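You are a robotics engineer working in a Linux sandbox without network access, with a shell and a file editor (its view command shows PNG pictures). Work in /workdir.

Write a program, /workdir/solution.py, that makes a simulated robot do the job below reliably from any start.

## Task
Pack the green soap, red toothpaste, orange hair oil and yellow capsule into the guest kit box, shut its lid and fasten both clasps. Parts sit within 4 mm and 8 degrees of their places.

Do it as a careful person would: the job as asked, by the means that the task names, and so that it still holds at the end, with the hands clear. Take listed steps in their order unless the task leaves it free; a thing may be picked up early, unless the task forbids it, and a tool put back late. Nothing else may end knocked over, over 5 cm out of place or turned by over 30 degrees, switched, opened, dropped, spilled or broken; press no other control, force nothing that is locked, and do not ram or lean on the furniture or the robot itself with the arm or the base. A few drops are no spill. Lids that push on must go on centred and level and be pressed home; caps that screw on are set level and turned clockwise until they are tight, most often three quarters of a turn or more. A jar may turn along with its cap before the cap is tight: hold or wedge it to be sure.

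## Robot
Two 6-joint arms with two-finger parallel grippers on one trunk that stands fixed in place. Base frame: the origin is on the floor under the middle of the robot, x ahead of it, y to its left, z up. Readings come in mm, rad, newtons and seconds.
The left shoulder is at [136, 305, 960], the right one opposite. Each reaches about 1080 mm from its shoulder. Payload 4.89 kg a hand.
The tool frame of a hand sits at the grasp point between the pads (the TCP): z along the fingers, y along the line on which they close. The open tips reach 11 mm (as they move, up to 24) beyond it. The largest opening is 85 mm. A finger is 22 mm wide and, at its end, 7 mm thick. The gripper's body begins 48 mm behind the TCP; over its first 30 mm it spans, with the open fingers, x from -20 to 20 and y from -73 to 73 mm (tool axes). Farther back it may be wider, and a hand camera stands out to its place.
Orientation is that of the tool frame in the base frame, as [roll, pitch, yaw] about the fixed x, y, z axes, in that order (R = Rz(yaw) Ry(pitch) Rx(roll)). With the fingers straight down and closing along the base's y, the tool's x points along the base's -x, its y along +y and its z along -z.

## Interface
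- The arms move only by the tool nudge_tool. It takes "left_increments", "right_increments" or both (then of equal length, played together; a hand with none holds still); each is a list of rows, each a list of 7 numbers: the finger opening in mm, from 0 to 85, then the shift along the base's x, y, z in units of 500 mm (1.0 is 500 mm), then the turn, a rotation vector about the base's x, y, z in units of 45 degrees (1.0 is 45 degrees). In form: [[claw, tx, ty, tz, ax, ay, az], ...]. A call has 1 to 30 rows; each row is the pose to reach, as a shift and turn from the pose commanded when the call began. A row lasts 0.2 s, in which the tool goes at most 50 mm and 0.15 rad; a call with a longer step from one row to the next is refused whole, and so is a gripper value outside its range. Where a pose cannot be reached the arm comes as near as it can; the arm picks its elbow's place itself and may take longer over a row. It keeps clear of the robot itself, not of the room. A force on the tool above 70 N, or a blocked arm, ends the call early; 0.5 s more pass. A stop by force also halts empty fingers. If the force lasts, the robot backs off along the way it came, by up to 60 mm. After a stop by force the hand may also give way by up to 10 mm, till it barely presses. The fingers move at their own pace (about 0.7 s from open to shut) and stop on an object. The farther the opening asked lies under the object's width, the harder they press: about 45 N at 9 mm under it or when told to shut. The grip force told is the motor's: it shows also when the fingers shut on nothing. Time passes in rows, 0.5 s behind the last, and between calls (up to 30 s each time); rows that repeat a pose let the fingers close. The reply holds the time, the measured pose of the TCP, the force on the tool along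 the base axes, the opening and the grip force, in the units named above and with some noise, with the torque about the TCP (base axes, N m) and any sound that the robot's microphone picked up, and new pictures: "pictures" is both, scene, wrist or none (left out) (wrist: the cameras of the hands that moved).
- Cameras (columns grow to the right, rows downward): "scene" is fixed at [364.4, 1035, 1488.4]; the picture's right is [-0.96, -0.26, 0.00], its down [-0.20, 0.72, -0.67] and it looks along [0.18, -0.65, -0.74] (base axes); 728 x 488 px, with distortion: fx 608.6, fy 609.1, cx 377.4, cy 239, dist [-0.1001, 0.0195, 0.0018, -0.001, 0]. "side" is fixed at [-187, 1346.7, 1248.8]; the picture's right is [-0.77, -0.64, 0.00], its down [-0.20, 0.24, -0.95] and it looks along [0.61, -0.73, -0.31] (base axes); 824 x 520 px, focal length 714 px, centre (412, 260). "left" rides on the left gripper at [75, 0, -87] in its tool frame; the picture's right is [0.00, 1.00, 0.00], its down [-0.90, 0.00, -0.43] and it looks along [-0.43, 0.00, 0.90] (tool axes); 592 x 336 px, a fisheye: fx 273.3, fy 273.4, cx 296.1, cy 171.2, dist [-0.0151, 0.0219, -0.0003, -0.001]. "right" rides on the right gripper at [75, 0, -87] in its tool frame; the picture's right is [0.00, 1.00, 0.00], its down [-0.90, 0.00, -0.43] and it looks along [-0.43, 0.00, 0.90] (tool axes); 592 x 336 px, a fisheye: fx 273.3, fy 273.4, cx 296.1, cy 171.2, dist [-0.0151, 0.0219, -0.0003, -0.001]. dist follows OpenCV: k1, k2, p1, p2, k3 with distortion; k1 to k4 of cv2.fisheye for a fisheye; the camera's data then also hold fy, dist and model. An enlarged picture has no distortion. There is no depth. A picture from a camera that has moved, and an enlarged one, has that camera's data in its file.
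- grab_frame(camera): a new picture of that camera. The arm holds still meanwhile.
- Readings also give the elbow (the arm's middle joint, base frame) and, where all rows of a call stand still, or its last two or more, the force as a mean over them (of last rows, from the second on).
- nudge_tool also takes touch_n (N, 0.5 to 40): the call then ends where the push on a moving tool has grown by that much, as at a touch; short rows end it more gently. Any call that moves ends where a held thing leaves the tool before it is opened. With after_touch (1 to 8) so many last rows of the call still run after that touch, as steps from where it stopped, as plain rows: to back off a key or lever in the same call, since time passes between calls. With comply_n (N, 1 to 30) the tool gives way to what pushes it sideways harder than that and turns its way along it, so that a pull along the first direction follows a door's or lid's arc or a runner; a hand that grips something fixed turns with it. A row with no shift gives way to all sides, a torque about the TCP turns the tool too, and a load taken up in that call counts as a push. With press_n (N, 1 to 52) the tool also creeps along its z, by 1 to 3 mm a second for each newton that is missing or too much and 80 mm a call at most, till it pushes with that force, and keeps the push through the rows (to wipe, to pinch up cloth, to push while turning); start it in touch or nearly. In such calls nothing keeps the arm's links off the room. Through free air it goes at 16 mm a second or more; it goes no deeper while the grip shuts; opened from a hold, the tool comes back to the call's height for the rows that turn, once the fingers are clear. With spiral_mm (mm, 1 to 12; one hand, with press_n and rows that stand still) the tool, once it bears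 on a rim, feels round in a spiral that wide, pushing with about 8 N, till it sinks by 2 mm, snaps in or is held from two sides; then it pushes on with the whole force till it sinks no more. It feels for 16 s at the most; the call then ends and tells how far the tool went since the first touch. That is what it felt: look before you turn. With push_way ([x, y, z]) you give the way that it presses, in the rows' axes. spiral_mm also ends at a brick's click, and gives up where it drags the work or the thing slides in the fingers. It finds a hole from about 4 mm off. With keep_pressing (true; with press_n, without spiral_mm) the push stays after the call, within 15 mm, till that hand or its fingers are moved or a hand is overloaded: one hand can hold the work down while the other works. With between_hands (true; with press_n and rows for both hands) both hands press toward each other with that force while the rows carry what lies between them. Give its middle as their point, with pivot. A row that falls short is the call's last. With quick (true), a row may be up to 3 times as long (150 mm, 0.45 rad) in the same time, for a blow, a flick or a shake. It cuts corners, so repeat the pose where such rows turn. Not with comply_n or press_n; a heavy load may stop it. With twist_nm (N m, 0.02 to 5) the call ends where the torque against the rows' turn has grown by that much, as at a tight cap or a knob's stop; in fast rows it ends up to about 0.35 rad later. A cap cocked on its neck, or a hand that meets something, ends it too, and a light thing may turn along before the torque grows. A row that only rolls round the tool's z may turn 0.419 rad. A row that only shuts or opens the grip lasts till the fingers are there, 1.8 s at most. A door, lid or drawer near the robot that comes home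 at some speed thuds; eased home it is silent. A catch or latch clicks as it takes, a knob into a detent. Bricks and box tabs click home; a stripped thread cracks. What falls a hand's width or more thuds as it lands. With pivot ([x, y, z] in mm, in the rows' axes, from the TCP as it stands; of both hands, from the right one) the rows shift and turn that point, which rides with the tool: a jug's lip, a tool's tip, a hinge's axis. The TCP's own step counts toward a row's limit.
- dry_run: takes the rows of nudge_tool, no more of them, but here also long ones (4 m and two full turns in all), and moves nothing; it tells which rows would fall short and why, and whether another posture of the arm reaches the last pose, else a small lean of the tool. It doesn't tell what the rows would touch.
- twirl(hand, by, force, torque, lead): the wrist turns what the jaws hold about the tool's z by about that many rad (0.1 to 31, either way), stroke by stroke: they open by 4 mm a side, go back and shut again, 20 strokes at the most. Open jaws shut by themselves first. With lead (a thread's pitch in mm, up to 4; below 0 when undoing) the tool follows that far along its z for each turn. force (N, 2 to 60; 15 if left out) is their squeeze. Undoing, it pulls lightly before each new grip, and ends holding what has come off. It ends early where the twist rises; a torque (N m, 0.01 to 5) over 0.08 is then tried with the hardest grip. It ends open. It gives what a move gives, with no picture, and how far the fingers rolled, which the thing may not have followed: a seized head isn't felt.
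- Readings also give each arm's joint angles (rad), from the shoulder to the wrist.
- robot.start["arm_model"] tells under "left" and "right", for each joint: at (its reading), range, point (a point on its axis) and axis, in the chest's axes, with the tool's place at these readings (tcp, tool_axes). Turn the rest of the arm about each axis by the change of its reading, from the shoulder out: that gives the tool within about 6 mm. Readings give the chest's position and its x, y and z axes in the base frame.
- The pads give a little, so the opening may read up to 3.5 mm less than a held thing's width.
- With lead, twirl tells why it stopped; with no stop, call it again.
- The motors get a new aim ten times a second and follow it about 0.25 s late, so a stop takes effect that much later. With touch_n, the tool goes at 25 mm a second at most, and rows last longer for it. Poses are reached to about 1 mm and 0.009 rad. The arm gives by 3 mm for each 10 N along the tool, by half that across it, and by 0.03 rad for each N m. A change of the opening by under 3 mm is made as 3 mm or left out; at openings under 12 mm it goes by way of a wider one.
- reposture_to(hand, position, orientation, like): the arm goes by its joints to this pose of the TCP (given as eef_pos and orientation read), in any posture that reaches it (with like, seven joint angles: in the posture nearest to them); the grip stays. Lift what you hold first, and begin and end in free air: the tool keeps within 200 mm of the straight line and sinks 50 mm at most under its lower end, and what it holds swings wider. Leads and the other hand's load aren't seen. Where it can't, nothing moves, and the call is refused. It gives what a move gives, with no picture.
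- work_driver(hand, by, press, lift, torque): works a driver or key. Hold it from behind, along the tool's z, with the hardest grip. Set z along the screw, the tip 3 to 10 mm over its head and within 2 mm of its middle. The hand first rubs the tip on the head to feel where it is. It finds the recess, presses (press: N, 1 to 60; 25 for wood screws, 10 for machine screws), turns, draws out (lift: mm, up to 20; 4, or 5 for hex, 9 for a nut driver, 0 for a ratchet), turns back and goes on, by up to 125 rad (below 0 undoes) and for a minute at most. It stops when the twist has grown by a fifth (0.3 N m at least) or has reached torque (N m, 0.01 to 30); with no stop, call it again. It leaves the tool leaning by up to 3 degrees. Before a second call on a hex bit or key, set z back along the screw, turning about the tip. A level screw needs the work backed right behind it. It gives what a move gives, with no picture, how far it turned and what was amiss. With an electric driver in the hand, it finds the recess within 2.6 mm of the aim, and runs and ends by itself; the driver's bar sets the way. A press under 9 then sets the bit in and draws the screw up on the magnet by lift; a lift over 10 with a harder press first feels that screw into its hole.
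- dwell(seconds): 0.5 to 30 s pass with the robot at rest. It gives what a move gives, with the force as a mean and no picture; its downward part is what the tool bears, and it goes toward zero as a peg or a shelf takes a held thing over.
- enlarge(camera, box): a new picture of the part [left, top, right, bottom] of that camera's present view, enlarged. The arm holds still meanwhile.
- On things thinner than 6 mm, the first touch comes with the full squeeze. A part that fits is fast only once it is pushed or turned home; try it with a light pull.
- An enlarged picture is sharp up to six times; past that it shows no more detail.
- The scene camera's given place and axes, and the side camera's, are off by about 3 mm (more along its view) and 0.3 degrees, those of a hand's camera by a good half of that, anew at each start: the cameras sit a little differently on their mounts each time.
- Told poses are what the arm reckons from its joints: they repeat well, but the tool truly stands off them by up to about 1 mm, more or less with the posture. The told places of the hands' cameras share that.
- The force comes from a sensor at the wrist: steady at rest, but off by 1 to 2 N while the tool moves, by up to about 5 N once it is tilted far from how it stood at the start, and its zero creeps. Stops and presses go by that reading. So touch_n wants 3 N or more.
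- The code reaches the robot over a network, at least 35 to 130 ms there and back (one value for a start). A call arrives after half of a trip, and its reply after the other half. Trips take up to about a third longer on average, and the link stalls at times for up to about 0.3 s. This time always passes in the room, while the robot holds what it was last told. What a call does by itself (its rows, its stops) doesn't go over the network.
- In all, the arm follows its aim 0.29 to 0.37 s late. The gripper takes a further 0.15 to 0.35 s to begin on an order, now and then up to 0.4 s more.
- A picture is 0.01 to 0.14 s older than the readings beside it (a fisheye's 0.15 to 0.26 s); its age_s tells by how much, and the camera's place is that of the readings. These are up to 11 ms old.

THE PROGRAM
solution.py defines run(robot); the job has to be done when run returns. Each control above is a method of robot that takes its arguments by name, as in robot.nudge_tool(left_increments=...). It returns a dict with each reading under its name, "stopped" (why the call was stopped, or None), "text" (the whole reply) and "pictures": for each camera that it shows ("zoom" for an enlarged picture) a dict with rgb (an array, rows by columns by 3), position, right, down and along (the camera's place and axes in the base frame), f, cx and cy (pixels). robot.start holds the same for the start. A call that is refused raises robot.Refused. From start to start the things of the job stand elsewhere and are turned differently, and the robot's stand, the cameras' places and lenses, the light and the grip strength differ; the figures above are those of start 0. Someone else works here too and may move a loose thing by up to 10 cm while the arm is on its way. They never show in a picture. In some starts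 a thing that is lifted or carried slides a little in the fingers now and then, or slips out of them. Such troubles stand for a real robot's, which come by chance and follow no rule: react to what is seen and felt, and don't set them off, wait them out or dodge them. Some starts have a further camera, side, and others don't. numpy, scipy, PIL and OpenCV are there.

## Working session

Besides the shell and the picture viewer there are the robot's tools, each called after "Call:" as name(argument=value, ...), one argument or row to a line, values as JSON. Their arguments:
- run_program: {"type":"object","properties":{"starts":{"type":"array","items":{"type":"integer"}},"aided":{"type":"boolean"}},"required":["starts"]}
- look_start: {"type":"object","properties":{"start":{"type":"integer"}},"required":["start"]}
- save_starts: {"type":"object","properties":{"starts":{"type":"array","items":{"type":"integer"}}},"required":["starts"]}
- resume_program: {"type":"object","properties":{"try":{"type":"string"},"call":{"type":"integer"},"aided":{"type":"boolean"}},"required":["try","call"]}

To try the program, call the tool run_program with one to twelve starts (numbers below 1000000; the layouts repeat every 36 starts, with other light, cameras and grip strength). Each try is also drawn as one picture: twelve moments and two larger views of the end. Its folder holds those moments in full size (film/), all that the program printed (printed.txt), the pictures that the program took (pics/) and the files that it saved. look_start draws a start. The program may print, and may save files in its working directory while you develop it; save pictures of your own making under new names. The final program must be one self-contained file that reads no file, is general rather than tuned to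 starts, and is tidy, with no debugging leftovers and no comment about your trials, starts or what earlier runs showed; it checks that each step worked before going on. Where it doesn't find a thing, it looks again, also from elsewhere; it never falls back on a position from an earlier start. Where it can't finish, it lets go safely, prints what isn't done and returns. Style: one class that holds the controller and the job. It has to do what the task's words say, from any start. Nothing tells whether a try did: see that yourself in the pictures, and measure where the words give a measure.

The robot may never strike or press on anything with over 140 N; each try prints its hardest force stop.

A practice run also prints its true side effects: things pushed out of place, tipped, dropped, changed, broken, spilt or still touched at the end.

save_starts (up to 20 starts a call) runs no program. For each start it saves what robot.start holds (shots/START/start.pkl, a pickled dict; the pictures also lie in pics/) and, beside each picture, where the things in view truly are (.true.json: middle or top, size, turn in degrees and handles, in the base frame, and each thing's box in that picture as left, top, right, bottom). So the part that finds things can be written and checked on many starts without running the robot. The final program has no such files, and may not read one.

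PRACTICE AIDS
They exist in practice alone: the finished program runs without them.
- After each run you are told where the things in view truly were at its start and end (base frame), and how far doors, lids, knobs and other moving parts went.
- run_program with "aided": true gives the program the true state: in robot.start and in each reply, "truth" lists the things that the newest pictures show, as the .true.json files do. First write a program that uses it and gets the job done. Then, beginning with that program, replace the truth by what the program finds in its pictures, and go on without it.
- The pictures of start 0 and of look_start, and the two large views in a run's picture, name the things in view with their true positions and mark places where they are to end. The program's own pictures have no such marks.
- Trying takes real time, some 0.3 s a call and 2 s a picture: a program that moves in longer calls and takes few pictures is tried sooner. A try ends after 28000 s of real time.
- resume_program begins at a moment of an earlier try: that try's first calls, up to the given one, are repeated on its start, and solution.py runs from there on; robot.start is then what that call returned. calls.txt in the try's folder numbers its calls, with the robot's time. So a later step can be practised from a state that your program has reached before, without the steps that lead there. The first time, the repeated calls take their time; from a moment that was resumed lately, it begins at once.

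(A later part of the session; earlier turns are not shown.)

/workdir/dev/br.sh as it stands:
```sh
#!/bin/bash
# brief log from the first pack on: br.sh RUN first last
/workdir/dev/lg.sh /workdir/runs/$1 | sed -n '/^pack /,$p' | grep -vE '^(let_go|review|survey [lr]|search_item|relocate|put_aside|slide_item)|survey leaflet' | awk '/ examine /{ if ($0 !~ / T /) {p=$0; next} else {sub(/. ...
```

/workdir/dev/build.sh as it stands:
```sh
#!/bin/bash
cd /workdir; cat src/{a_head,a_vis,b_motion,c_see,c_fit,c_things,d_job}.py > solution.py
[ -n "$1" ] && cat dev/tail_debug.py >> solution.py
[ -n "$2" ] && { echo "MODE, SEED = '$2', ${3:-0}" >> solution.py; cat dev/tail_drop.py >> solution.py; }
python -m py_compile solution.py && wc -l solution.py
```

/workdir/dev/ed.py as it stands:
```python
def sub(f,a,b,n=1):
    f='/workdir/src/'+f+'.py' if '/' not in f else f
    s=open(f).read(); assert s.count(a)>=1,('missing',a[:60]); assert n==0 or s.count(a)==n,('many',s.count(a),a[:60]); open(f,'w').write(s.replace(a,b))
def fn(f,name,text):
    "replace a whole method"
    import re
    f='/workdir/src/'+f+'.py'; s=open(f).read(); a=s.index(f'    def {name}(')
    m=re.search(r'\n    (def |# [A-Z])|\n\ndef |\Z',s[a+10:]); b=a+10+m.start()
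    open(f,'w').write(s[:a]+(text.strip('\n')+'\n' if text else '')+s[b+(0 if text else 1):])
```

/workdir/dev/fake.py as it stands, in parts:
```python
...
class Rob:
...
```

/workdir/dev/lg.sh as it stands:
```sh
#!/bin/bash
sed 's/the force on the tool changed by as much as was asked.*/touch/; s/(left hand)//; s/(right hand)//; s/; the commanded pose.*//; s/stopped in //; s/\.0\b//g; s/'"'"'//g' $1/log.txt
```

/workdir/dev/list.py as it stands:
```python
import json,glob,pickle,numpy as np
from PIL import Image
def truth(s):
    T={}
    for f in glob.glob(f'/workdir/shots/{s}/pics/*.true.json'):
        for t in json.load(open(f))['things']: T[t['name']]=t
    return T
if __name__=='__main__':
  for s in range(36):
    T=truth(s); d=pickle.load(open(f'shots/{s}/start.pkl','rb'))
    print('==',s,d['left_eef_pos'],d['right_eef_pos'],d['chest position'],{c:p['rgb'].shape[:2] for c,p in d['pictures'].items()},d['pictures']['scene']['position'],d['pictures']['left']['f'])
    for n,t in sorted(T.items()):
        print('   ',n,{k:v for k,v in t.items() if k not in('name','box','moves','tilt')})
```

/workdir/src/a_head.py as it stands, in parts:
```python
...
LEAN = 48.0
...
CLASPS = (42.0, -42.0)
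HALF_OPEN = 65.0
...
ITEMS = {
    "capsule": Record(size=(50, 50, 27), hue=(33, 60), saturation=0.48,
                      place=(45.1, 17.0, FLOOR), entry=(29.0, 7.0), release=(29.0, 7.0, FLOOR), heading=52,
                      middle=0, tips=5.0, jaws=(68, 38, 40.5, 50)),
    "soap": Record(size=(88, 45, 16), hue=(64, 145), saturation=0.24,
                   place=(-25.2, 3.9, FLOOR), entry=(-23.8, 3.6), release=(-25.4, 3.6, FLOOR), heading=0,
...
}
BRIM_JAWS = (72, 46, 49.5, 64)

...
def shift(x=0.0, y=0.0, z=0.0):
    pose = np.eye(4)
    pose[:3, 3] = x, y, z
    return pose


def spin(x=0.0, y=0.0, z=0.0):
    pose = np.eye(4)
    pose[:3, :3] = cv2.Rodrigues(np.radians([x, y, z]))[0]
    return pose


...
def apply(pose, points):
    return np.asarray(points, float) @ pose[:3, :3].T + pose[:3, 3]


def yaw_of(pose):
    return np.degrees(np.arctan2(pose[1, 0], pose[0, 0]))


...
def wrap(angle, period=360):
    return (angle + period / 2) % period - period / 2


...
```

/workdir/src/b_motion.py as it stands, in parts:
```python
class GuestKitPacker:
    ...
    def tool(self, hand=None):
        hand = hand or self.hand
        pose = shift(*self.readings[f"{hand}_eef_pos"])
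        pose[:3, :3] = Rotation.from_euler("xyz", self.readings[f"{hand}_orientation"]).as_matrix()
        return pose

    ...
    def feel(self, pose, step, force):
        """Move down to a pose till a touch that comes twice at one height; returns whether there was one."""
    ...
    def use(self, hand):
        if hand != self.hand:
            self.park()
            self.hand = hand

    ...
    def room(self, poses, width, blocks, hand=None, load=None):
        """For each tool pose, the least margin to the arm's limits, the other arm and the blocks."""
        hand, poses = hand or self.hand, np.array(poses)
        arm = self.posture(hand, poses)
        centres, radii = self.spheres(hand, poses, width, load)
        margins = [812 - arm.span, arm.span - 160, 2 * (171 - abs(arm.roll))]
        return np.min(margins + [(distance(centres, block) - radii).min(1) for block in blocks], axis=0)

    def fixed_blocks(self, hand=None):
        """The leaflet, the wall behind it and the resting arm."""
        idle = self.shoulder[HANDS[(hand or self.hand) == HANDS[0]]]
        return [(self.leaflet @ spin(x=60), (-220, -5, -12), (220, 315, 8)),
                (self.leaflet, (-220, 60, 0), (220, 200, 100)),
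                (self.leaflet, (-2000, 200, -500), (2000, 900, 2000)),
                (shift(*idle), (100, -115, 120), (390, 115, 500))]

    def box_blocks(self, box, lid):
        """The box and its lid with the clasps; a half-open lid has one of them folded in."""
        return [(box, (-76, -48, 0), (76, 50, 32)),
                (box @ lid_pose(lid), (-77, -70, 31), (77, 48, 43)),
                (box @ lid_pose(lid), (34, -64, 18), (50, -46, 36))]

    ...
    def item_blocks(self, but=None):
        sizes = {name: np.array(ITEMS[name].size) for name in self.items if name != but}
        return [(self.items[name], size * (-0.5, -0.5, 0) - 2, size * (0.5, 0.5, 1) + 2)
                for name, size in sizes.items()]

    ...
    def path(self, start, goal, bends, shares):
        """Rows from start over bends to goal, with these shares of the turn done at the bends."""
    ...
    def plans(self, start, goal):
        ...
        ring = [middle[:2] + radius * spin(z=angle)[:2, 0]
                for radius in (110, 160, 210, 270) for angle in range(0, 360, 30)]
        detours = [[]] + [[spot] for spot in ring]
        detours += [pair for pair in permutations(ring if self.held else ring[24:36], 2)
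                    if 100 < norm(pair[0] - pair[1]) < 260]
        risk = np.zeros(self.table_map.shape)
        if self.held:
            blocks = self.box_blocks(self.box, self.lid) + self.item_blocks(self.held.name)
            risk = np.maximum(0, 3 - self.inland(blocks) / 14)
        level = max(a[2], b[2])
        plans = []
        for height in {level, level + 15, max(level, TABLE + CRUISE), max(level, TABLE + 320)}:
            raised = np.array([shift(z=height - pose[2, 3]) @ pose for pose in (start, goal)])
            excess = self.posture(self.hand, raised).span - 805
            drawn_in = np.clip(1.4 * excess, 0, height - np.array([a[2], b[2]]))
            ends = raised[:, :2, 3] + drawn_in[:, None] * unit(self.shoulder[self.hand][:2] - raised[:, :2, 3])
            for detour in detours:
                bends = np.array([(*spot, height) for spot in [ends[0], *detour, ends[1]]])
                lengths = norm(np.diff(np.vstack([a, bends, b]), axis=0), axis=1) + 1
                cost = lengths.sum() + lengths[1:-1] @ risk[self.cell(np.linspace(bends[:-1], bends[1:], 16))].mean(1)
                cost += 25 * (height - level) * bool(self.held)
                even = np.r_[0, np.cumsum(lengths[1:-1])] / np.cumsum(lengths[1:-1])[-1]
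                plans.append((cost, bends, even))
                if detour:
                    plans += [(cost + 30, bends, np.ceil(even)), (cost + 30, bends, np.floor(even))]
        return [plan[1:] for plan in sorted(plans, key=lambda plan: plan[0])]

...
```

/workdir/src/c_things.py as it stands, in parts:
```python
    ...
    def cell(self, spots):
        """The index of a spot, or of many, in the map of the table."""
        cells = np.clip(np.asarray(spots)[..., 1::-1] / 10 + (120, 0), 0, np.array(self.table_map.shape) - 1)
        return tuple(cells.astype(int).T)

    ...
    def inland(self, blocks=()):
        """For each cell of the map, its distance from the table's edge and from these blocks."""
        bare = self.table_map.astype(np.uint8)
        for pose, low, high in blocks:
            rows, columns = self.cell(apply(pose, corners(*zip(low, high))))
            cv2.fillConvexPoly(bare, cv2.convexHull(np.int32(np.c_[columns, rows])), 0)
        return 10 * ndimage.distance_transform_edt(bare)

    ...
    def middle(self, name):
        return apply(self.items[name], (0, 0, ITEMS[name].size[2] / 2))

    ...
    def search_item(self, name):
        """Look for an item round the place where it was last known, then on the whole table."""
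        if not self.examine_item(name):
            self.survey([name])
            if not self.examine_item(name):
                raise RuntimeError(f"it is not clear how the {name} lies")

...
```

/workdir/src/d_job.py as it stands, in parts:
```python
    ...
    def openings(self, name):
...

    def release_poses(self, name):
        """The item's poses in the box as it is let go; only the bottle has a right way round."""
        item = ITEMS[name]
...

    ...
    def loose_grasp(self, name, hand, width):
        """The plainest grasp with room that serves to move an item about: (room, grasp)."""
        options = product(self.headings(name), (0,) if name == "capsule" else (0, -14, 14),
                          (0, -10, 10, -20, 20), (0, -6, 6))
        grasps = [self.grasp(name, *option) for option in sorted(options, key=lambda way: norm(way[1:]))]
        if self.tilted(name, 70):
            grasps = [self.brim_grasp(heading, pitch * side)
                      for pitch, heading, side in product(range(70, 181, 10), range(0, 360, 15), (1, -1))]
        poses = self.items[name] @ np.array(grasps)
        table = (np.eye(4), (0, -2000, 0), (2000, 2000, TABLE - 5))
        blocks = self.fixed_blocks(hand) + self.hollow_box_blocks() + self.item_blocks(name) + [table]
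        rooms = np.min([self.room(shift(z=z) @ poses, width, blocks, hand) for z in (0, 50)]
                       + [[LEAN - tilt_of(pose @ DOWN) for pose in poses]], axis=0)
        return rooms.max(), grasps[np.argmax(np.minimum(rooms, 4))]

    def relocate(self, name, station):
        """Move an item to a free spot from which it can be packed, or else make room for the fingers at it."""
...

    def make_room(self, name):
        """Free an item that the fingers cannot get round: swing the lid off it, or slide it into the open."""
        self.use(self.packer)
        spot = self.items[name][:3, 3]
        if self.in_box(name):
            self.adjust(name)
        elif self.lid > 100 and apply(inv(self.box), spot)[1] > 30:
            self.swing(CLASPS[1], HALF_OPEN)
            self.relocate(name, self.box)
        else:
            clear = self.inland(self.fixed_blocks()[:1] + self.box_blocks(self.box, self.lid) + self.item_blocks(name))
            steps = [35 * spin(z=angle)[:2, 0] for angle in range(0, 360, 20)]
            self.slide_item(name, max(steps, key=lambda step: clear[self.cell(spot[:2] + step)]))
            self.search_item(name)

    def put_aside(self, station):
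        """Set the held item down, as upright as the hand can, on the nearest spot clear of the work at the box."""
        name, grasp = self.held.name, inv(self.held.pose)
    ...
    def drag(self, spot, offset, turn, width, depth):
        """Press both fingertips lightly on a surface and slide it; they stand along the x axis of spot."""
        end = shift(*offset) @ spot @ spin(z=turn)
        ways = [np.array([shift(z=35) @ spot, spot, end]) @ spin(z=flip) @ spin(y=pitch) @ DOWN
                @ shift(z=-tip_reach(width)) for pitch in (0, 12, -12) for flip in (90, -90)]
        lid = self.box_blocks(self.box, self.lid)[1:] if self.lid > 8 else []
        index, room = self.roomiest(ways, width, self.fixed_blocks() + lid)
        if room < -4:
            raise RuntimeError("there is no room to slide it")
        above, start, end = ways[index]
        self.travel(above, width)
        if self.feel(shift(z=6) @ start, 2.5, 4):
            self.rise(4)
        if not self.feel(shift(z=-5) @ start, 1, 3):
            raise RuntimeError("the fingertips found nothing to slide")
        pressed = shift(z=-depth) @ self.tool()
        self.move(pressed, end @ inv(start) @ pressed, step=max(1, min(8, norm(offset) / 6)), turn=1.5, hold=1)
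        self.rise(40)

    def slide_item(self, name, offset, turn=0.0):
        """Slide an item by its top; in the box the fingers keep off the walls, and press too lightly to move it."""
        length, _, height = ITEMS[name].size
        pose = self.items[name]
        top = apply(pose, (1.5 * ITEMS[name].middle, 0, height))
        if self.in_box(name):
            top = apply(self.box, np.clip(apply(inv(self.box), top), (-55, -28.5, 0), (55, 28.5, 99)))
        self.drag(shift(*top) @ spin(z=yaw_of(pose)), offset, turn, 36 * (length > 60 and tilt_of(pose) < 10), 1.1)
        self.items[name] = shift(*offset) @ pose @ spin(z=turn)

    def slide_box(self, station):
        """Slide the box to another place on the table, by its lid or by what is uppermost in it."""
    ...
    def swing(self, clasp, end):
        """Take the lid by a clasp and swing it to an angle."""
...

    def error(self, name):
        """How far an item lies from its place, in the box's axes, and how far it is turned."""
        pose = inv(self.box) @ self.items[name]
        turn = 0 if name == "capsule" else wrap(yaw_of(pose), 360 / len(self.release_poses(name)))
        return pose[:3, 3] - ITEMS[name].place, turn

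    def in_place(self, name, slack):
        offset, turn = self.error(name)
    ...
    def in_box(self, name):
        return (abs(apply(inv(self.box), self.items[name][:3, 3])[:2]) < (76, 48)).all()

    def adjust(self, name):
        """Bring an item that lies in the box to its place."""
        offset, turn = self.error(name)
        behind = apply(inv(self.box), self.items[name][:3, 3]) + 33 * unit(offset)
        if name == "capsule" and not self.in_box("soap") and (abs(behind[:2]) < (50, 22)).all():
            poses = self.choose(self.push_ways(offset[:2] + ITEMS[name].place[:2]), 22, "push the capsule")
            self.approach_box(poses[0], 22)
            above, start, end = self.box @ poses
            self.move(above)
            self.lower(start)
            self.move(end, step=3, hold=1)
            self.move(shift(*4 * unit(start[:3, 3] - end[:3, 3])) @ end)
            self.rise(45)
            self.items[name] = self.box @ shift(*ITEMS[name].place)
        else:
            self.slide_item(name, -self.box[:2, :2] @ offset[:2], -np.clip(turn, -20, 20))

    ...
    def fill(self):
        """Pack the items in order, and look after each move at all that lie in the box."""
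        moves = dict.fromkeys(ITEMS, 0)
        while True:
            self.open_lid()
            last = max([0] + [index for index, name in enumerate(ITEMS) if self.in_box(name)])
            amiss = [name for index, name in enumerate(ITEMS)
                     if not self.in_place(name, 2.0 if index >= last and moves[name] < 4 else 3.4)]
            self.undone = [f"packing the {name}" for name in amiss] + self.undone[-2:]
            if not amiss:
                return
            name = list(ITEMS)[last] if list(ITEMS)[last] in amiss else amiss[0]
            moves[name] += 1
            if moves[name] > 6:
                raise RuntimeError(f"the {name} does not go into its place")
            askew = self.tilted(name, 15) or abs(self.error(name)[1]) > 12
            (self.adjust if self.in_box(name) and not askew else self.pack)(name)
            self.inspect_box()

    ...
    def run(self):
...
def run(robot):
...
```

```bash
cd /workdir; dev/br.sh 022_start142 25 200 | grep -v ' err ' | sed -n '12,60p'
```

```text
 #37 box [665.2 149.6] -95 lid 125.5 (E[-0.7 -0.4 -0.3] lid 126.3) c[4.6 -5.2 24.9 0. ](T[-4.7 1.1 -20.5] tilt 118)
pack capsule l t 328
make_room capsule l t 328
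adjust capsule l t 328
 #40 examine 0.52 [40. 17.3 22.4] -40 tilt 119 flat 0.14 T [41.2 17.8 20. ] 39 118
 #40 box [665.1 149.7] -95 lid 125.5 (E[-0.8 -0.5 -0.3] lid 126.4) c[4.9 -6.1 25.4 0. ](T[-4.6 0.1 -20.5] tilt 118)
pack capsule l t 365
make_room capsule l t 365
adjust capsule l t 365
 #43 examine 0.56 [40.9 16.6 21. ] 3 tilt 119 flat 0.15 T [42.4 16.9 20. ] 39 118
 #43 box [665.1 149.8] -95 lid 126 (E[-0.9 -0.5 -0.3] lid 126.4) c[6. -6.4 24. 0. ](T[-3.5 -0.8 -20.5] tilt 118)
pack capsule l t 404
 !! take the hand met something on its way down # 43
 #47 examine 0.56 [41.4 16.5 20.6] 3 tilt 119 flat 0.19 T [42.1 16.5 20. ] 40 118
 #47 box [668.4 150.7] -97 lid 125.5 (E[-0.9 -0.1 0.4] lid 126.8) c[6.6 -6.3 23.6 0. ](T[-4. -0.4 -20.5] tilt 118)
pack capsule l t 445
 !! take the hand met something on its way down # 47
 #51 examine 0.55 [41.7 16.5 21.3] -36 tilt 116 flat 0.06 T [42.9 15.9 20. ] 40 118
 #51 box [673.8 150.8] -99 lid 126 (E[-1.1 0.2 0.3] lid 127.1) c[7.1 -6.8 23.6 0. ](T[-3.4 -0.8 -20.5] tilt 118)
pack capsule l t 487
make_room capsule l t 487
adjust capsule l t 487
 #54 examine 0.48 [42.3 14.9 20.7] 9 tilt 113 flat 0.15 T [43.5 15.5 20. ] 41 118
 #54 box [673.3 149.4] -99 lid 126.5 (E[-0.6 -0.3 0.3] lid 127.3) c[8.3 -7.6 22.4 0. ](T[-2.2 -1.6 -20.5] tilt 118)
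pack capsule l t 529
make_room capsule l t 529
adjust capsule l t 529
 #57 examine 0.58 [43.1 14.8 21.7] -37 tilt 111 flat 0.05 T [45. 14.6 20. ] 42 118
 #57 box [673.4 149.7] -99 lid 126 (E[-0.9 -0.3 0.3] lid 127.4) c[9. -8.3 23.1 0. ](T[-1.1 -2.4 -20.5] tilt 118)
pack capsule l t 563
make_room capsule l t 563
adjust capsule l t 563
 #60 examine 0.55 [44.3 11.1 21. ] 7 tilt 117 flat 0.13 T [46.1 12.2 20. ] 47 118
 #60 box [672.9 147.4] -99 lid 127 (E[-0.5 -0.6 0.3] lid 127.6) c[10.4 -10.2 23.7 0. ](T[0.4 -5.2 -20.5] tilt 118)
pack capsule l t 605
 !! take the hand fell short # 60
 #62 examine 0.8 [86.9 41.1 14.9] 25 tilt 141 flat 0.11 T [87.9 42.9 16. ] 74 140
 #64 box [666.6 151.5] -99 lid 127 (E[-1.7 -0.2 0.6] lid 128)
pack capsule l t 657
 #66 examine 0.67 [149.6 11.9 13.5] -96 tilt 161 flat 0.12 T [150.5 12.1 14. ] 81 155
 #67 box [667.3 152.8] -99 lid 127 (E[-1. -0.3 0.3] lid 128.1)
pack capsule l t 698
 #69 examine 1 [166.1 19.1 12.3] -80 tilt 7 flat 0.9 T [165.6 20.9 13. ] -38 0
 #70 box [667.5 153.2] -99 lid 127 (E[-1.4 -0.2 0.3] lid 128.1)
pack capsule l t 741
 #73 box [667.4 152.1] -99 lid 127.5 (E[-0.3 -0.2 0.4] lid 128.1) c[-15.9 -8.9 0. 0. ](T[-16.3 -8.9 0.5] tilt 0)
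adjust capsule l t 766
 #75 box [667.5 152.8] -99 lid 126.5 (E[-1. -0.1 0.4] lid 128.1) c[-0.2 0.5 0. 0. ](T[-0.6 0.7 0.5] tilt 0)
pack soap l t 782
```

```bash
cd /workdir; cat > /tmp/e.py <<'EOF'
import sys; sys.path.insert(0,'dev')
from ed import *
sub('d_job','''        rooms = np.min([self.room(shift(z=z) @ poses, width, blocks, hand) for z in (0, 50)]
                       + [[LEAN''','''        stages = [(0, opening) for opening in np.linspace(self.openings(name)[2], width, 3)] + [(20, width), (50, width)]
        rooms = np.min([self.room(shift(z=z) @ poses, opening, blocks, hand) for z, opening in stages]
                       + [[LEAN''')
sub('a_head','BRIM_JAWS = (72, 46, 49.5, 64)','BRIM_JAWS = (68, 46, 49.5, 57)')
fn('d_job','make_room','''
    def make_room(self, name):
        """Free an item that the fingers cannot get round: swing the lid off it, or slide it into the open."""
        self.use(self.packer)
        spot = self.middle(name)
        if self.in_box(name):
            step = self.box[:2, 3] - spot[:2]
        elif self.lid > 100 and apply(inv(self.box), spot)[1] > 30:
            self.swing(CLASPS[1], HALF_OPEN)
            return self.relocate(name, self.box)
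        else:
            clear = self.inland(self.fixed_blocks()[:1] + self.box_blocks(self.box, self.lid) + self.item_blocks(name))
            steps = [35 * spin(z=angle)[:2, 0] for angle in range(0, 360, 20)]
            step = steps[np.argmax(clear[self.cell(spot[:2] + steps)])]
        self.slide_item(name, step)
        self.search_item(name)
''')
fn('d_job','slide_item','''
    def slide_item(self, name, offset, turn=0.0):
        """Slide an item by its top; in the box the fingers keep off the walls, and press too lightly to move it."""
        length, _, height = ITEMS[name].size
        pose, tilted = self.items[name], self.tilted(name, 10)
        top = apply(pose, (1.5 * ITEMS[name].middle, 0, height / 2)) + (0, 0, height / 2 + 5 * tilted)
        if self.in_box(name):
            top = apply(self.box, np.clip(apply(inv(self.box), top), (-55, -28.5, 0), (55, 28.5, 99)))
        self.drag(shift(*top) @ spin(z=yaw_of(pose)), offset, turn, 36 * (length > 60 and not tilted), 1.1)
        self.items[name] = shift(*offset) @ pose @ spin(z=turn)
''')
sub('d_job','if not self.feel(shift(z=-5) @ start, 1, 3):','if not self.feel(shift(z=-12) @ start, 1, 3):')
sub('d_job','''            askew = self.tilted(name, 15) or abs(self.error(name)[1]) > 12
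''','''            askew = self.tilted(name, 50) or abs(self.error(name)[1]) > 30 or moves[name] > 3 and self.tilted(name)
''')
sub('d_job','''        if name == "capsule" and not self.in_box("soap") and (abs(behind[:2]) < (50, 22)).all():''',
'''        clear = not self.in_box("soap") and (abs(behind[:2]) < (50, 22)).all()
        if name == "capsule" and clear and not self.tilted(name):''')
fn('d_job','error','''
    def error(self, name):
        """How far an item lies from its place, in the box's axes, and how far it is turned."""
        offset = apply(inv(self.box), self.middle(name)) - ITEMS[name].place - (0, 0, ITEMS[name].size[2] / 2)
        turn = wrap(yaw_of(inv(self.box) @ self.items[name]), 360 / len(self.release_poses(name)))
        return offset, turn * (name != "capsule")
''')
sub('d_job','''(abs(apply(inv(self.box), self.items[name][:3, 3])[:2]) < (76, 48))''','''(abs(apply(inv(self.box), self.middle(name))[:2]) < (76, 48))''')
EOF
python /tmp/e.py; sed -n '/def fill/,/def shut_lid/p' src/d_job.py
```

```text
    def fill(self):
        """Pack the items in order, and look after each move at all that lie in the box."""
        moves = dict.fromkeys(ITEMS, 0)
        while True:
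            self.open_lid()
            last = max([0] + [index for index, name in enumerate(ITEMS) if self.in_box(name)])
            amiss = [name for index, name in enumerate(ITEMS)
                     if not self.in_place(name, 2.0 if index >= last and moves[name] < 4 else 3.4)]
            self.undone = [f"packing the {name}" for name in amiss] + self.undone[-2:]
            if not amiss:
                return
            name = list(ITEMS)[last] if list(ITEMS)[last] in amiss else amiss[0]
            moves[name] += 1
            if moves[name] > 6:
                raise RuntimeError(f"the {name} does not go into its place")
            askew = self.tilted(name, 50) or abs(self.error(name)[1]) > 30 or moves[name] > 3 and self.tilted(name)
            (self.adjust if self.in_box(name) and not askew else self.pack)(name)
            self.inspect_box()

    def shut_lid(self):
```

```bash
cd /workdir; cat > /tmp/e.py <<'EOF'
import sys; sys.path.insert(0,'dev')
from ed import *
sub('d_job','''            askew = self.tilted(name, 50) or abs(self.error(name)[1]) > 30 or moves[name] > 3 and self.tilted(name)
''','''            askew = self.tilted(name, 5 if name == "capsule" or moves[name] > 3 else 35) or abs(self.error(name)[1]) > 30
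''')
sub('d_job','''        clear = not self.in_box("soap") and (abs(behind[:2]) < (50, 22)).all()
        if name == "capsule" and clear and not self.tilted(name):''','''        if name == "capsule" and not self.in_box("soap") and (abs(behind[:2]) < (50, 22)).all():''')
EOF
python /tmp/e.py; dev/build.sh debug drop
```

```text
1668 solution.py
```

Call:
run_program(
  starts=[140,141,142,144],
  aided=true,
)

```text
start 140: the program ran to its end; ended at 856 s after 392 calls; force stops 0; side effects: none; picture: runs/023_start140/film.png
truly, at the start (base frame, mm): guest kit box middle [698.0, -40.0, 756.0], turned 42.0 degrees; red toothpaste carton middle [773.0, 172.0, 749.0], turned -113.0 degrees; green wrapped soap middle [799.0, 67.0, 748.0], turned -172.0 degrees; yellow coffee capsule middle [596.0, -157.0, 753.0], turned -14.0 degrees; orange hair oil bottle middle [513.0, 6.0, 748.0], turned 60.0 degrees; leaflet middle [846.0, -152.0, 873.0], turned -129.0 degrees; guest box lid middle [697.0, -39.0, 780.0], turned to -0.0 degrees (shut 0.0, open 170.0)
truly, at the end (base frame, mm): guest kit box middle [694.0, -30.0, 756.0], turned 43.0 degrees; red toothpaste carton middle [708.0, -56.0, 753.0], turned -137.0 degrees; green wrapped soap middle [672.0, -42.0, 752.0], turned -137.0 degrees; yellow coffee capsule middle [713.0, 16.0, 757.0], turned 88.0 degrees; orange hair oil bottle middle [683.0, -45.0, 768.0], turned 43.0 degrees
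truly, parts that move: guest box lid turns from 0 (shut) to 170 (open) degrees: -0 at the start, -0 to 125.6 on the way, -0 at the end; right clasp turns from 0 (shut) to 95 (open) degrees: 95 at the start, -0 to 95 on the way, -0 at the end; left clasp turns from 0 (shut) to 95 (open) degrees: 95 at the start, -0 to 95 on the way, -0 at the end
fill: the held thing left the tool
fill: the held thing left the tool
fill: the soap does not go into its place
fill: the held thing left the tool
fill: the held thing left the tool
The guest kit is packed and fastened.

start 141: the program ran to its end; ended at 513 s after 238 calls; force stops 0; side effects: none; picture: runs/023_start141/film.png
truly, at the start (base frame, mm): guest kit box middle [777.0, 360.0, 756.0], turned 40.0 degrees; red toothpaste carton middle [622.0, 188.0, 749.0], turned -142.0 degrees; green wrapped soap middle [866.0, 192.0, 748.0], turned 147.0 degrees; yellow coffee capsule middle [765.0, 179.0, 753.0], turned 157.0 degrees; orange hair oil bottle middle [483.0, 13.0, 748.0], turned 79.0 degrees; guest box lid middle [776.0, 361.0, 780.0], turned to -0.0 degrees (shut 0.0, open 170.0); left clasp middle [782.0, 289.0, 780.0], turned to 95.0 degrees (shut 0.0, open 95.0); right clasp middle [846.0, 344.0, 780.0], turned to 95.0 degrees (shut 0.0, open 95.0); leaflet middle [887.0, -55.0, 873.0], turned -138.0 degrees
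truly, at the end (base frame, mm): guest kit box middle [780.0, 358.0, 756.0], turned 41.0 degrees; red toothpaste carton middle [795.0, 329.0, 754.0], turned -139.0 degrees; green wrapped soap middle [756.0, 346.0, 752.0], turned -138.0 degrees; yellow coffee capsule middle [802.0, 402.0, 757.0], turned -102.0 degrees; orange hair oil bottle middle [768.0, 345.0, 768.0], turned 41.0 degrees
truly, parts that move: guest box lid turns from 0 (shut) to 170 (open) degrees: -0 at the start, -0 to 125.1 on the way, -0 at the end; left clasp turns from 0 (shut) to 95 (open) degrees: 95 at the start, -0 to 95 on the way, -0 at the end; right clasp turns from 0 (shut) to 95 (open) degrees: 95 at the start, -0 to 95 on the way, -0 at the end
fill: the held thing left the tool
fill: the held thing left the tool
fill: the held thing left the tool
fill: the held thing left the tool
The guest kit is packed and fastened.

start 142: the program ran to its end; ended at 538 s after 250 calls; force stops 0; side effects: none; picture: runs/023_start142/film.png
truly, at the start (base frame, mm): guest kit box middle [669.0, 155.0, 756.0], turned -99.0 degrees; red toothpaste carton middle [907.0, 247.0, 749.0], turned -4.0 degrees; green wrapped soap middle [845.0, 403.0, 748.0], turned -81.0 degrees; yellow coffee capsule middle [638.0, -29.0, 753.0], turned 32.0 degrees; orange hair oil bottle middle [557.0, 34.0, 748.0], turned -173.0 degrees; guest box lid middle [671.0, 155.0, 780.0], turned to -0.0 degrees (shut 0.0, open 170.0); leaflet middle [904.0, -50.0, 873.0], turned -134.0 degrees
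truly, at the end (base frame, mm): guest kit box middle [665.0, 146.0, 756.0], turned -98.0 degrees; red toothpaste carton middle [636.0, 158.0, 753.0], turned -98.0 degrees; green wrapped soap middle [673.0, 172.0, 752.0], turned -98.0 degrees; yellow coffee capsule middle [677.0, 99.0, 757.0], turned 7.0 degrees; orange hair oil bottle middle [665.0, 164.0, 768.0], turned -98.0 degrees
truly, parts that move: guest box lid turns from 0 (shut) to 170 (open) degrees: -0 at the start, -0 to 125.4 on the way, -0 at the end; right clasp turns from 0 (shut) to 95 (open) degrees: 95 at the start, -0 to 95 on the way, -0 at the end; left clasp turns from 0 (shut) to 95 (open) degrees: 95 at the start, -0 to 95 on the way, -0 at the end
fill: the held thing left the tool
fill: the capsule has to be moved first
fill: the held thing left the tool
fill: the held thing left the tool
fill: the held thing left the tool
The guest kit is packed and fastened.

start 144: the program ran to its end; ended at 616 s after 269 calls; force stops 0; side effects: gk paste on the floor; picture: runs/023_start144/film.png
truly, at the start (base frame, mm): guest kit box middle [506.0, 447.0, 756.0], turned -15.0 degrees; red toothpaste carton middle [500.0, 609.0, 749.0], turned -9.0 degrees; green wrapped soap middle [637.0, 680.0, 748.0], turned -82.0 degrees; yellow coffee capsule middle [660.0, 481.0, 753.0], turned -38.0 degrees; orange hair oil bottle middle [622.0, 266.0, 748.0], turned 3.0 degrees; left clasp middle [450.0, 404.0, 780.0], turned to 95.0 degrees (shut 0.0, open 95.0); guest box lid middle [506.0, 449.0, 780.0], turned to -0.0 degrees (shut 0.0, open 170.0)
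truly, at the end (base frame, mm): guest kit box middle [506.0, 449.0, 756.0], turned -15.0 degrees; red toothpaste carton middle [-23.0, 575.0, 10.0], turned -154.0 degrees; green wrapped soap middle [483.0, 460.0, 752.0], turned -15.0 degrees; yellow coffee capsule middle [554.0, 456.0, 757.0], turned 11.0 degrees; orange hair oil bottle middle [622.0, 266.0, 748.0], turned 3.0 degrees; guest box lid middle [527.0, 527.0, 806.0], turned to 124.3 degrees (shut 0.0, open 170.0); teal mailer front wall middle [350.0, -672.0, 741.0], turned to 0.0 degrees (shut 90.0, open 0.0); teal mailer left front ear middle [455.0, -673.0, 741.0], turned to -0.0 degrees (shut 90.0, open 0.0)
truly, parts that move: left clasp turns from 0 (shut) to 95 (open) degrees: 95 at the start, 94.9 to 95 on the way, 94.9 at the end; guest box lid turns from 0 (shut) to 170 (open) degrees: -0 at the start, -0 to 124.3 on the way, 124.3 at the end; teal mailer front wall turns from 90 (shut) to 0 (open) degrees: 0 at the start, 0 to 0 on the way, 0 at the end; teal mailer left front ear turns from 90 (shut) to 0 (open) degrees: -0 at the start, -0 to -0 on the way, -0 at the end; right clasp turns from 0 (shut) to 95 (open) degrees: 95 at the start, 39.2 to 95 on the way, 39.2 at the end
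fill: the held thing left the tool
fill: the held thing left the tool
fill: the held thing left the tool
fill: it is not clear how the toothpaste lies
fill: it is not clear how the toothpaste lies
fill: it is not clear how the toothpaste lies
fill: it is not clear how the toothpaste lies
fill: it is not clear how the toothpaste lies
fill: it is not clear how the toothpaste lies
fill: it is not clear how the toothpaste lies
Stopped: fill failed 10 times.
Not done: packing the toothpaste, packing the hair oil, shutting the lid, fastening the clasps.
```

```bash
cd /workdir; dev/br.sh 023_start144 1 200 | sed -n '/pack toothpaste/,$p' | head -12; echo; dev/br.sh 023_start140 1 200 | sed -n '/DROP soap/,/pack tooth/p' | grep -v ' err '; cd dev; cat f2.py | head -30
```

```text
pack toothpaste l t 234
DROP toothpaste [-116.6 23.4 42.2] -178
 262.1 err [-0.4 -0.1 -0.4] F [0.1 -1. 0. ] w 32 heard: thud
 !! travel the held thing left the tool # 32
 #34 box [505.4 449.6] -15 lid 124 (E[-0.7 -1. 0. ] lid 124.3)
 #36 examine 0 [-116. 23.9 9.5] -178 tilt 0 flat 0 T [-542.9 -15.5 -730. ] -139 90
 #36 examine_item FALSE
survey [toothpaste] l t 288
 #39 examine 0 [106.6 -241.3 9.5] 123 tilt 0 flat 0 T [-542.9 -15.5 -730. ] -139 90
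 #39 examine_item FALSE
 !! search_item it is not clear how the toothpaste lies # 39
 #41 box [505.7 449.7] -15 lid 123.5 (E[-0.5 -1. 0. ] lid 124.3)

DROP soap [23. -5.6 43.3] -9
 !! travel the held thing left the tool # 26
 #30 examine 0.74 [14.5 -8.8 17.8] -19 tilt 33 flat 0.52 T [15.1 -9.3 20. ] 161 29
 #30 box [673.5 -17.2] 42 lid 123 (E[0.1 0.8 -0. ] lid 124.4) s[39.7 -12.7 6.3 -19.2](T[40.4 -12.4 -1.5] tilt 29)
 #32 examine 0.83 [15. -8.9 18.3] -19 tilt 34 flat 0.44 T [15.1 -9.3 20. ] 161 29
adjust soap l t 268
 #35 examine 0.8 [8.8 -10.3 18.2] -16 tilt 32 flat 0.44 T [9. -10.3 19. ] 164 25
 #35 box [673.4 -16.4] 42 lid 122.5 (E[0.6 0.1 0. ] lid 124.4) s[34. -14.2 6.7 -15.7](T[34.9 -14.1 -1.5] tilt 25)
adjust soap l t 298
 #38 examine 0.76 [4.9 -10.5 16.6] -14 tilt 22 flat 0.52 T [4.2 -11.1 18. ] 166 20
 #38 box [673.5 -16.6] 42 lid 122.5 (E[0.6 -0.1 0. ] lid 124.5) s[30.1 -14.4 5.1 -13.6](T[30. -15.1 -1.5] tilt 20)
adjust soap l t 332
 #41 examine 0.81 [-0.1 -10.1 15.8] -14 tilt 15 flat 0.66 T [-0.2 -9.9 17. ] 166 14
 #41 box [673.5 -16.5] 42 lid 122.5 (E[0.6 -0. 0.1] lid 124.5) s[25.1 -14. 4.3 -13.8](T[25.6 -13.9 -0.5] tilt 14)
pack soap l t 365
make_room soap l t 365
 #43 examine 0.82 [-0.3 -1.3 15.5] 166 tilt 9 flat 0.67 T [-0.6 -1.5 17. ] 166 10
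 #46 examine 0.75 [-1.4 -8.8 16.2] 165 tilt 8 flat 0.68 T [-1.6 -9.5 17. ] 165 10
 #46 box [668.6 -10. ] 43 lid 123.5 (E[-0.3 0.2 0.1] lid 124.7) s[23.6 -13.4 0. -15.5](T[23.4 -13.2 -1.5] tilt 10)
adjust soap l t 413
 #49 examine 0.8 [-5.9 -8.2 14.1] 163 tilt 6 flat 0.73 T [-5.2 -8.2 15. ] 163 6
 #49 box [669.2 -9.5] 43 lid 122 (E[0.4 0.2 0.3] lid 124.7) s[19.2 -12.5 0. -17.9](T[20.5 -11.9 -0.5] tilt 6)
adjust soap l t 449
 #52 examine 0.77 [-10.6 -5.8 11.1] 159 tilt 2 flat 0.76 T [-10.9 -5.5 12. ] 160 0
 #52 box [669.2 -9.6] 43 lid 123 (E[0.4 0.1 0.3] lid 124.8) s[14.1 -9.4 0. -21. ](T[14.7 -9.3 0.5] tilt 0)
 #54 box [668.9 -9.5] 43 lid 123.5 (E[0.2 0.3 0.3] lid 124.8) s[14.7 -9.3 0. -20.8](T[14.7 -9.3 0.5] tilt 0)
adjust soap l t 495
 #57 examine 0.76 [-23.9 0.6 11. ] 171 tilt 3 flat 0.77 T [-23.7 1.2 12. ] 172 0
 #57 box [669. -9.6] 43 lid 122.5 (E[0.2 0.2 -0.7] lid 124.9) s[1.2 -3.1 0. -8.9](T[1.8 -2.3 0.5] tilt 0)
adjust soap l t 529
 #58 box [668.4 -9.9] 43 lid 122 (E[0.3 -0.3 0.3] lid 125) s[0.4 1.2 0. -0.3](T[0.9 0.8 0.5] tilt 0)
pack toothpaste l t 548
import sys; L=list(map(int,sys.argv[1:])); sys.argv=sys.argv[:1]+['0']
src=open('/workdir/dev/fake.py').read().split("for k in map(int,args)")[0]
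sys.path.insert(0,'/workdir/dev'); exec(src)
ims=[]
class Q(P):
    def follow(s,poses,*a,**k):
        if s.held:
            W=np.array([s.tool(),*poses]); Lp=W@s.held.pose
            if Lp[:,2,3].max()>790 or norm(np.diff(Lp[:,:3,3],axis=0),axis=1).sum()>LONG:
                im=np.full((440,440,3),255,np.uint8); c=s.box[:2,3]
                px=lambda p:np.round(220-(np.asarray(p)[...,1::-1]-c[::-1])*.5).astype(np.int32)
                y,x=np.nonzero(s.table_map)
                for p in px(np.c_[x*10+5,y*10-1195]): cv2.circle(im,tuple(map(int,p)),4,(220,230,255),-1)
                def rect(pose,lo,hi,col): cv2.polylines(im,[cv2.convexHull(px(apply(pose,corners(*zip(lo,hi)))))],True,col)
                for b in s.box_blocks(s.box,s.lid): rect(*b,(0,0,0))
                for b in s.item_blocks(): rect(*b,(200,0,0))
                rect(*s.fixed_blocks()[0],(0,150,0))
                cv2.polylines(im,[px(Lp[:,:3,3])],False,(0,0,255))
                for w in W[[0,-1]]: cv2.line(im,tuple(map(int,px(w[:3,3]))),tuple(map(int,px(apply(w,(90,0,0))))),(255,0,255),2)
                cv2.circle(im,tuple(map(int,px(s.shoulder[s.hand]))),10,(0,0,0),-1)
                cv2.putText(im,f'{s.k} {s.held.name} {Lp[:,2,3].max()-740:.0f}',(5,20),0,.6,(0,0,0),2); ims.append(im)
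        return super().follow(poses,*a,**k)
LONG=800
for k in L:
    r=Rob(k); p=Q(r); p.ev=[]; p.way=0; p.k=k
    with contextlib.redirect_stdout(io.StringIO()): p.run()
mont(ims,5,330)
```

View /workdir/runs/023_start144/film.png

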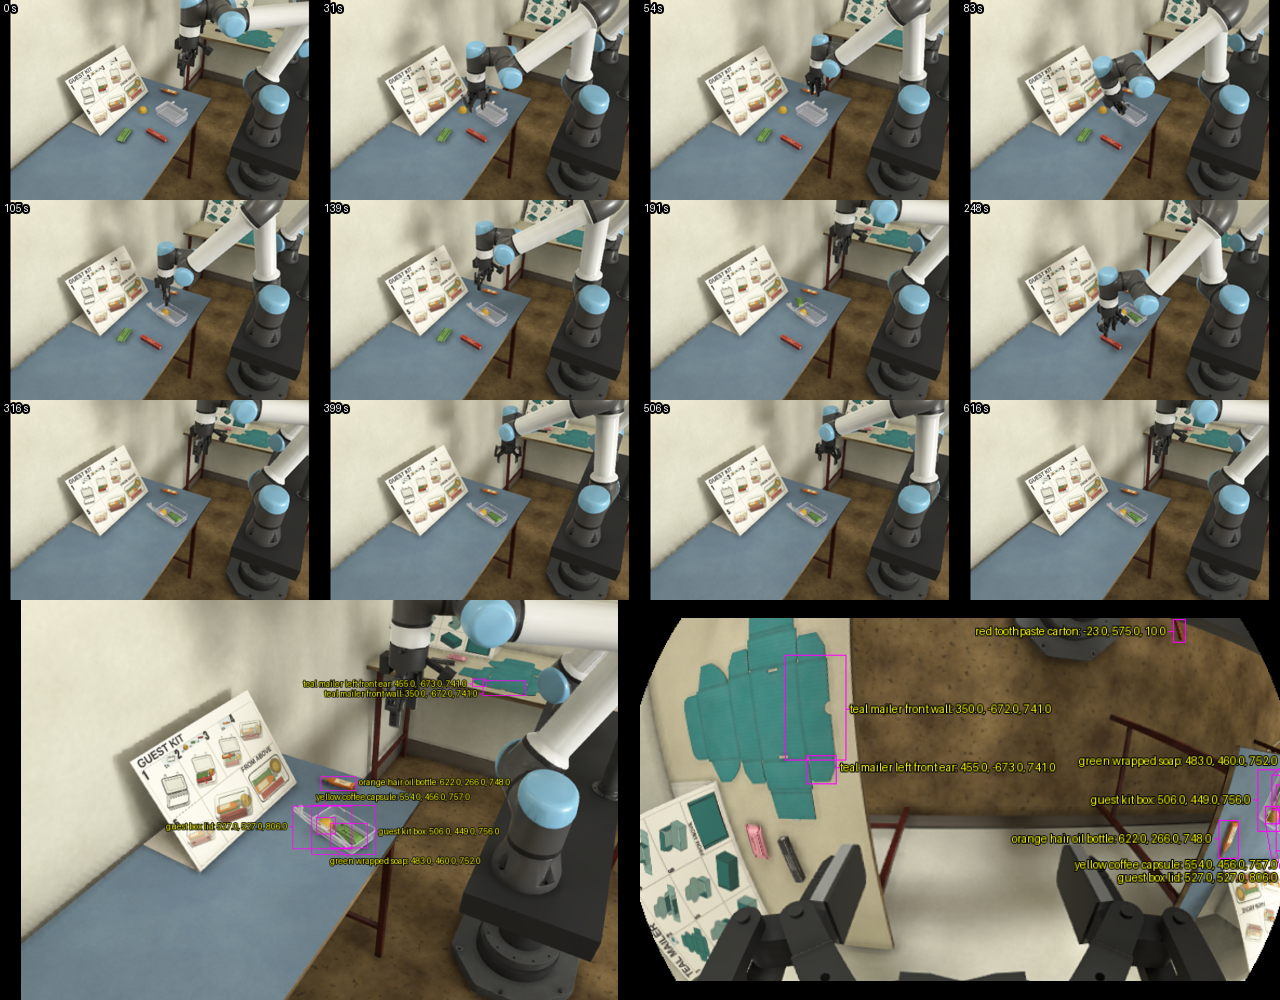

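```bash
cd /workdir; cat > /tmp/e.py <<'EOF'
import sys; sys.path.insert(0,'dev')
from ed import *
sub('b_motion','risk = np.maximum(0, 3 - self.inland(blocks) / 14)','risk = np.maximum(0, 3 - self.inland(blocks) / 14) + np.maximum(0, 20 - self.inland() / 2.5)')
sub('b_motion','for height in {level, level + 15, max','for height in {level, level + 15, level + 90, max')
sub('b_motion','cost += 25 * (height - level)','cost += 20 * (height - level)')
EOF
python /tmp/e.py; cd dev; sed -i 's/^LONG=800/LONG=700/' f2.py; time python fake.py 2>&1 | cut -c1-150 | tail -40
```

```text
0 l rel toothpaste/l 50, soap over toothpaste | 233s way 1915 cpu 8 
1 l rel hair oil/l 125, slide [-11.  10.], HIGH capsule 57 | 271s way 1887 cpu 8 
2 l  | 227s way 1464 cpu 5 
3 l  | 224s way 1605 cpu 4 
4 l  | 236s way 1586 cpu 5 
5 l rel soap/l 90, rel toothpaste/l 25, HIGH capsule 57 | 267s way 1975 cpu 8 
6 r rel capsule/r 200, rel soap/r 56, rel hair oil/r 50, slide [160.   0.], capsule over soap, slide [-160.    0.] | 314s way 2096 cpu 10 
7 r rel capsule/r 25, rel hair oil/r 25 | 278s way 1767 cpu 7 
8 l slide [-23.  19.], slide [ 23. -19.] | 253s way 1429 cpu 5 
9 l  | 228s way 1244 cpu 5 
10 l rel soap/l 35, soap over toothpaste | 246s way 1741 cpu 8 
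11 r slide [ 8. 44.], slide [ -8. -44.] | 261s way 1286 cpu 5 
12 l rel soap/l 50, rel toothpaste/l 106 | 253s way 1874 cpu 7 
13 l rel soap/l 50 | 239s way 1566 cpu 6 
14 l rel hair oil/l 106 | 244s way 2045 cpu 8 
15 l rel soap/l 50, rel hair oil/l 75, slide [-34.  29.], soap over toothpaste, slide [ 34. -29.] | 290s way 1761 cpu 9 
16 l rel capsule/l 35 | 244s way 1556 cpu 5 
17 l rel soap/l 103, slide [-35.  61.], slide [ 35. -61.] | 285s way 1648 cpu 7 
18 r  | 223s way 1355 cpu 5 
19 l rel capsule/l 25, capsule over toothpaste, soap over toothpaste | 248s way 1863 cpu 8 
20 l slide [-11.  10.] | 237s way 1438 cpu 5 
21 l rel capsule/l 25, rel toothpaste/l 90 | 271s way 1717 cpu 8 
22 l rel soap/l 215, HIGH soap 57 | 252s way 2370 cpu 8 
23 l rel toothpaste/l 56 | 245s way 1708 cpu 6 
24 l rel soap/l 75, rel hair oil/l 177, capsule over hair oil | 253s way 1731 cpu 7 
25 l  | 228s way 1683 cpu 6 
26 l  | 240s way 1218 cpu 4 
27 l rel capsule/l 90, soap over toothpaste | 247s way 1966 cpu 7 
28 l rel capsule/l 125, rel soap/l 0 | 258s way 1689 cpu 7 
29 l capsule over toothpaste, capsule over hair oil | 247s way 1653 cpu 7 
30 l rel soap/l 71, soap over toothpaste | 242s way 1800 cpu 8 
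31 r rel capsule/r 35, slide [15. 26.], slide [-15. -26.] | 275s way 1163 cpu 7 
32 l rel hair oil/l 25, slide [-23.  19.], slide [ 23. -19.] | 290s way 1438 cpu 7 
33 l  | 235s way 1449 cpu 4 
34 l  | 219s way 1385 cpu 5 
35 l rel capsule/l 56 | 249s way 1535 cpu 6 
real	3m54.332s
user	3m51.825s
sys	0m1.822s
```

```bash
cd /workdir/dev; nproc; cat > f3.py <<'EOF'
import sys; L=list(map(int,sys.argv[1:])); sys.argv=sys.argv[:1]+['0']
src=open('/workdir/dev/fake.py').read().split("for k in map(int,args)")[0]
sys.path.insert(0,'/workdir/dev'); exec(src)
class Q(P):
    def follow(s,poses,*a,**k):
        if s.held:
            Lp=np.array([s.tool(),*poses])@s.held.pose; d=s.inland()[s.cell(Lp[:,:2,3])]
            if d.min()<45: s.out.append(f'{s.held.name} edge {d.min():.0f} n {(d<30).sum()} h {Lp[:,2,3].max()-740:.0f}')
        return super().follow(poses,*a,**k)
for k in L:
    r=Rob(k); p=Q(r); p.ev=[]; p.way=0; p.k=k; p.out=[]
    with contextlib.redirect_stdout(io.StringIO()): p.run()
    if p.out: print(k,p.out)
EOF
seq 0 35 | OMP_NUM_THREADS=1 xargs -P 4 -n 9 python f3.py
```

```text
2
19 ['hair oil edge 22 n 2 h 42', 'hair oil edge 22 n 7 h 42']
23 ['soap edge 42 n 0 h 42']
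29 ['capsule edge 0 n 2 h 42', 'capsule edge 0 n 4 h 42']
35 ['hair oil edge 10 n 2 h 42', 'hair oil edge 10 n 3 h 42']
14 ['soap edge 28 n 1 h 42']
1 ['capsule edge 22 n 2 h 42', 'capsule edge 22 n 2 h 57']
2 ['capsule edge 28 n 2 h 42', 'capsule edge 28 n 2 h 42']
4 ['soap edge 42 n 0 h 42']
5 ['capsule edge 42 n 0 h 57']
7 ['capsule edge 40 n 0 h 42']
```

```bash
cd /workdir; dev/build.sh debug move
```

```text
1668 solution.py
```

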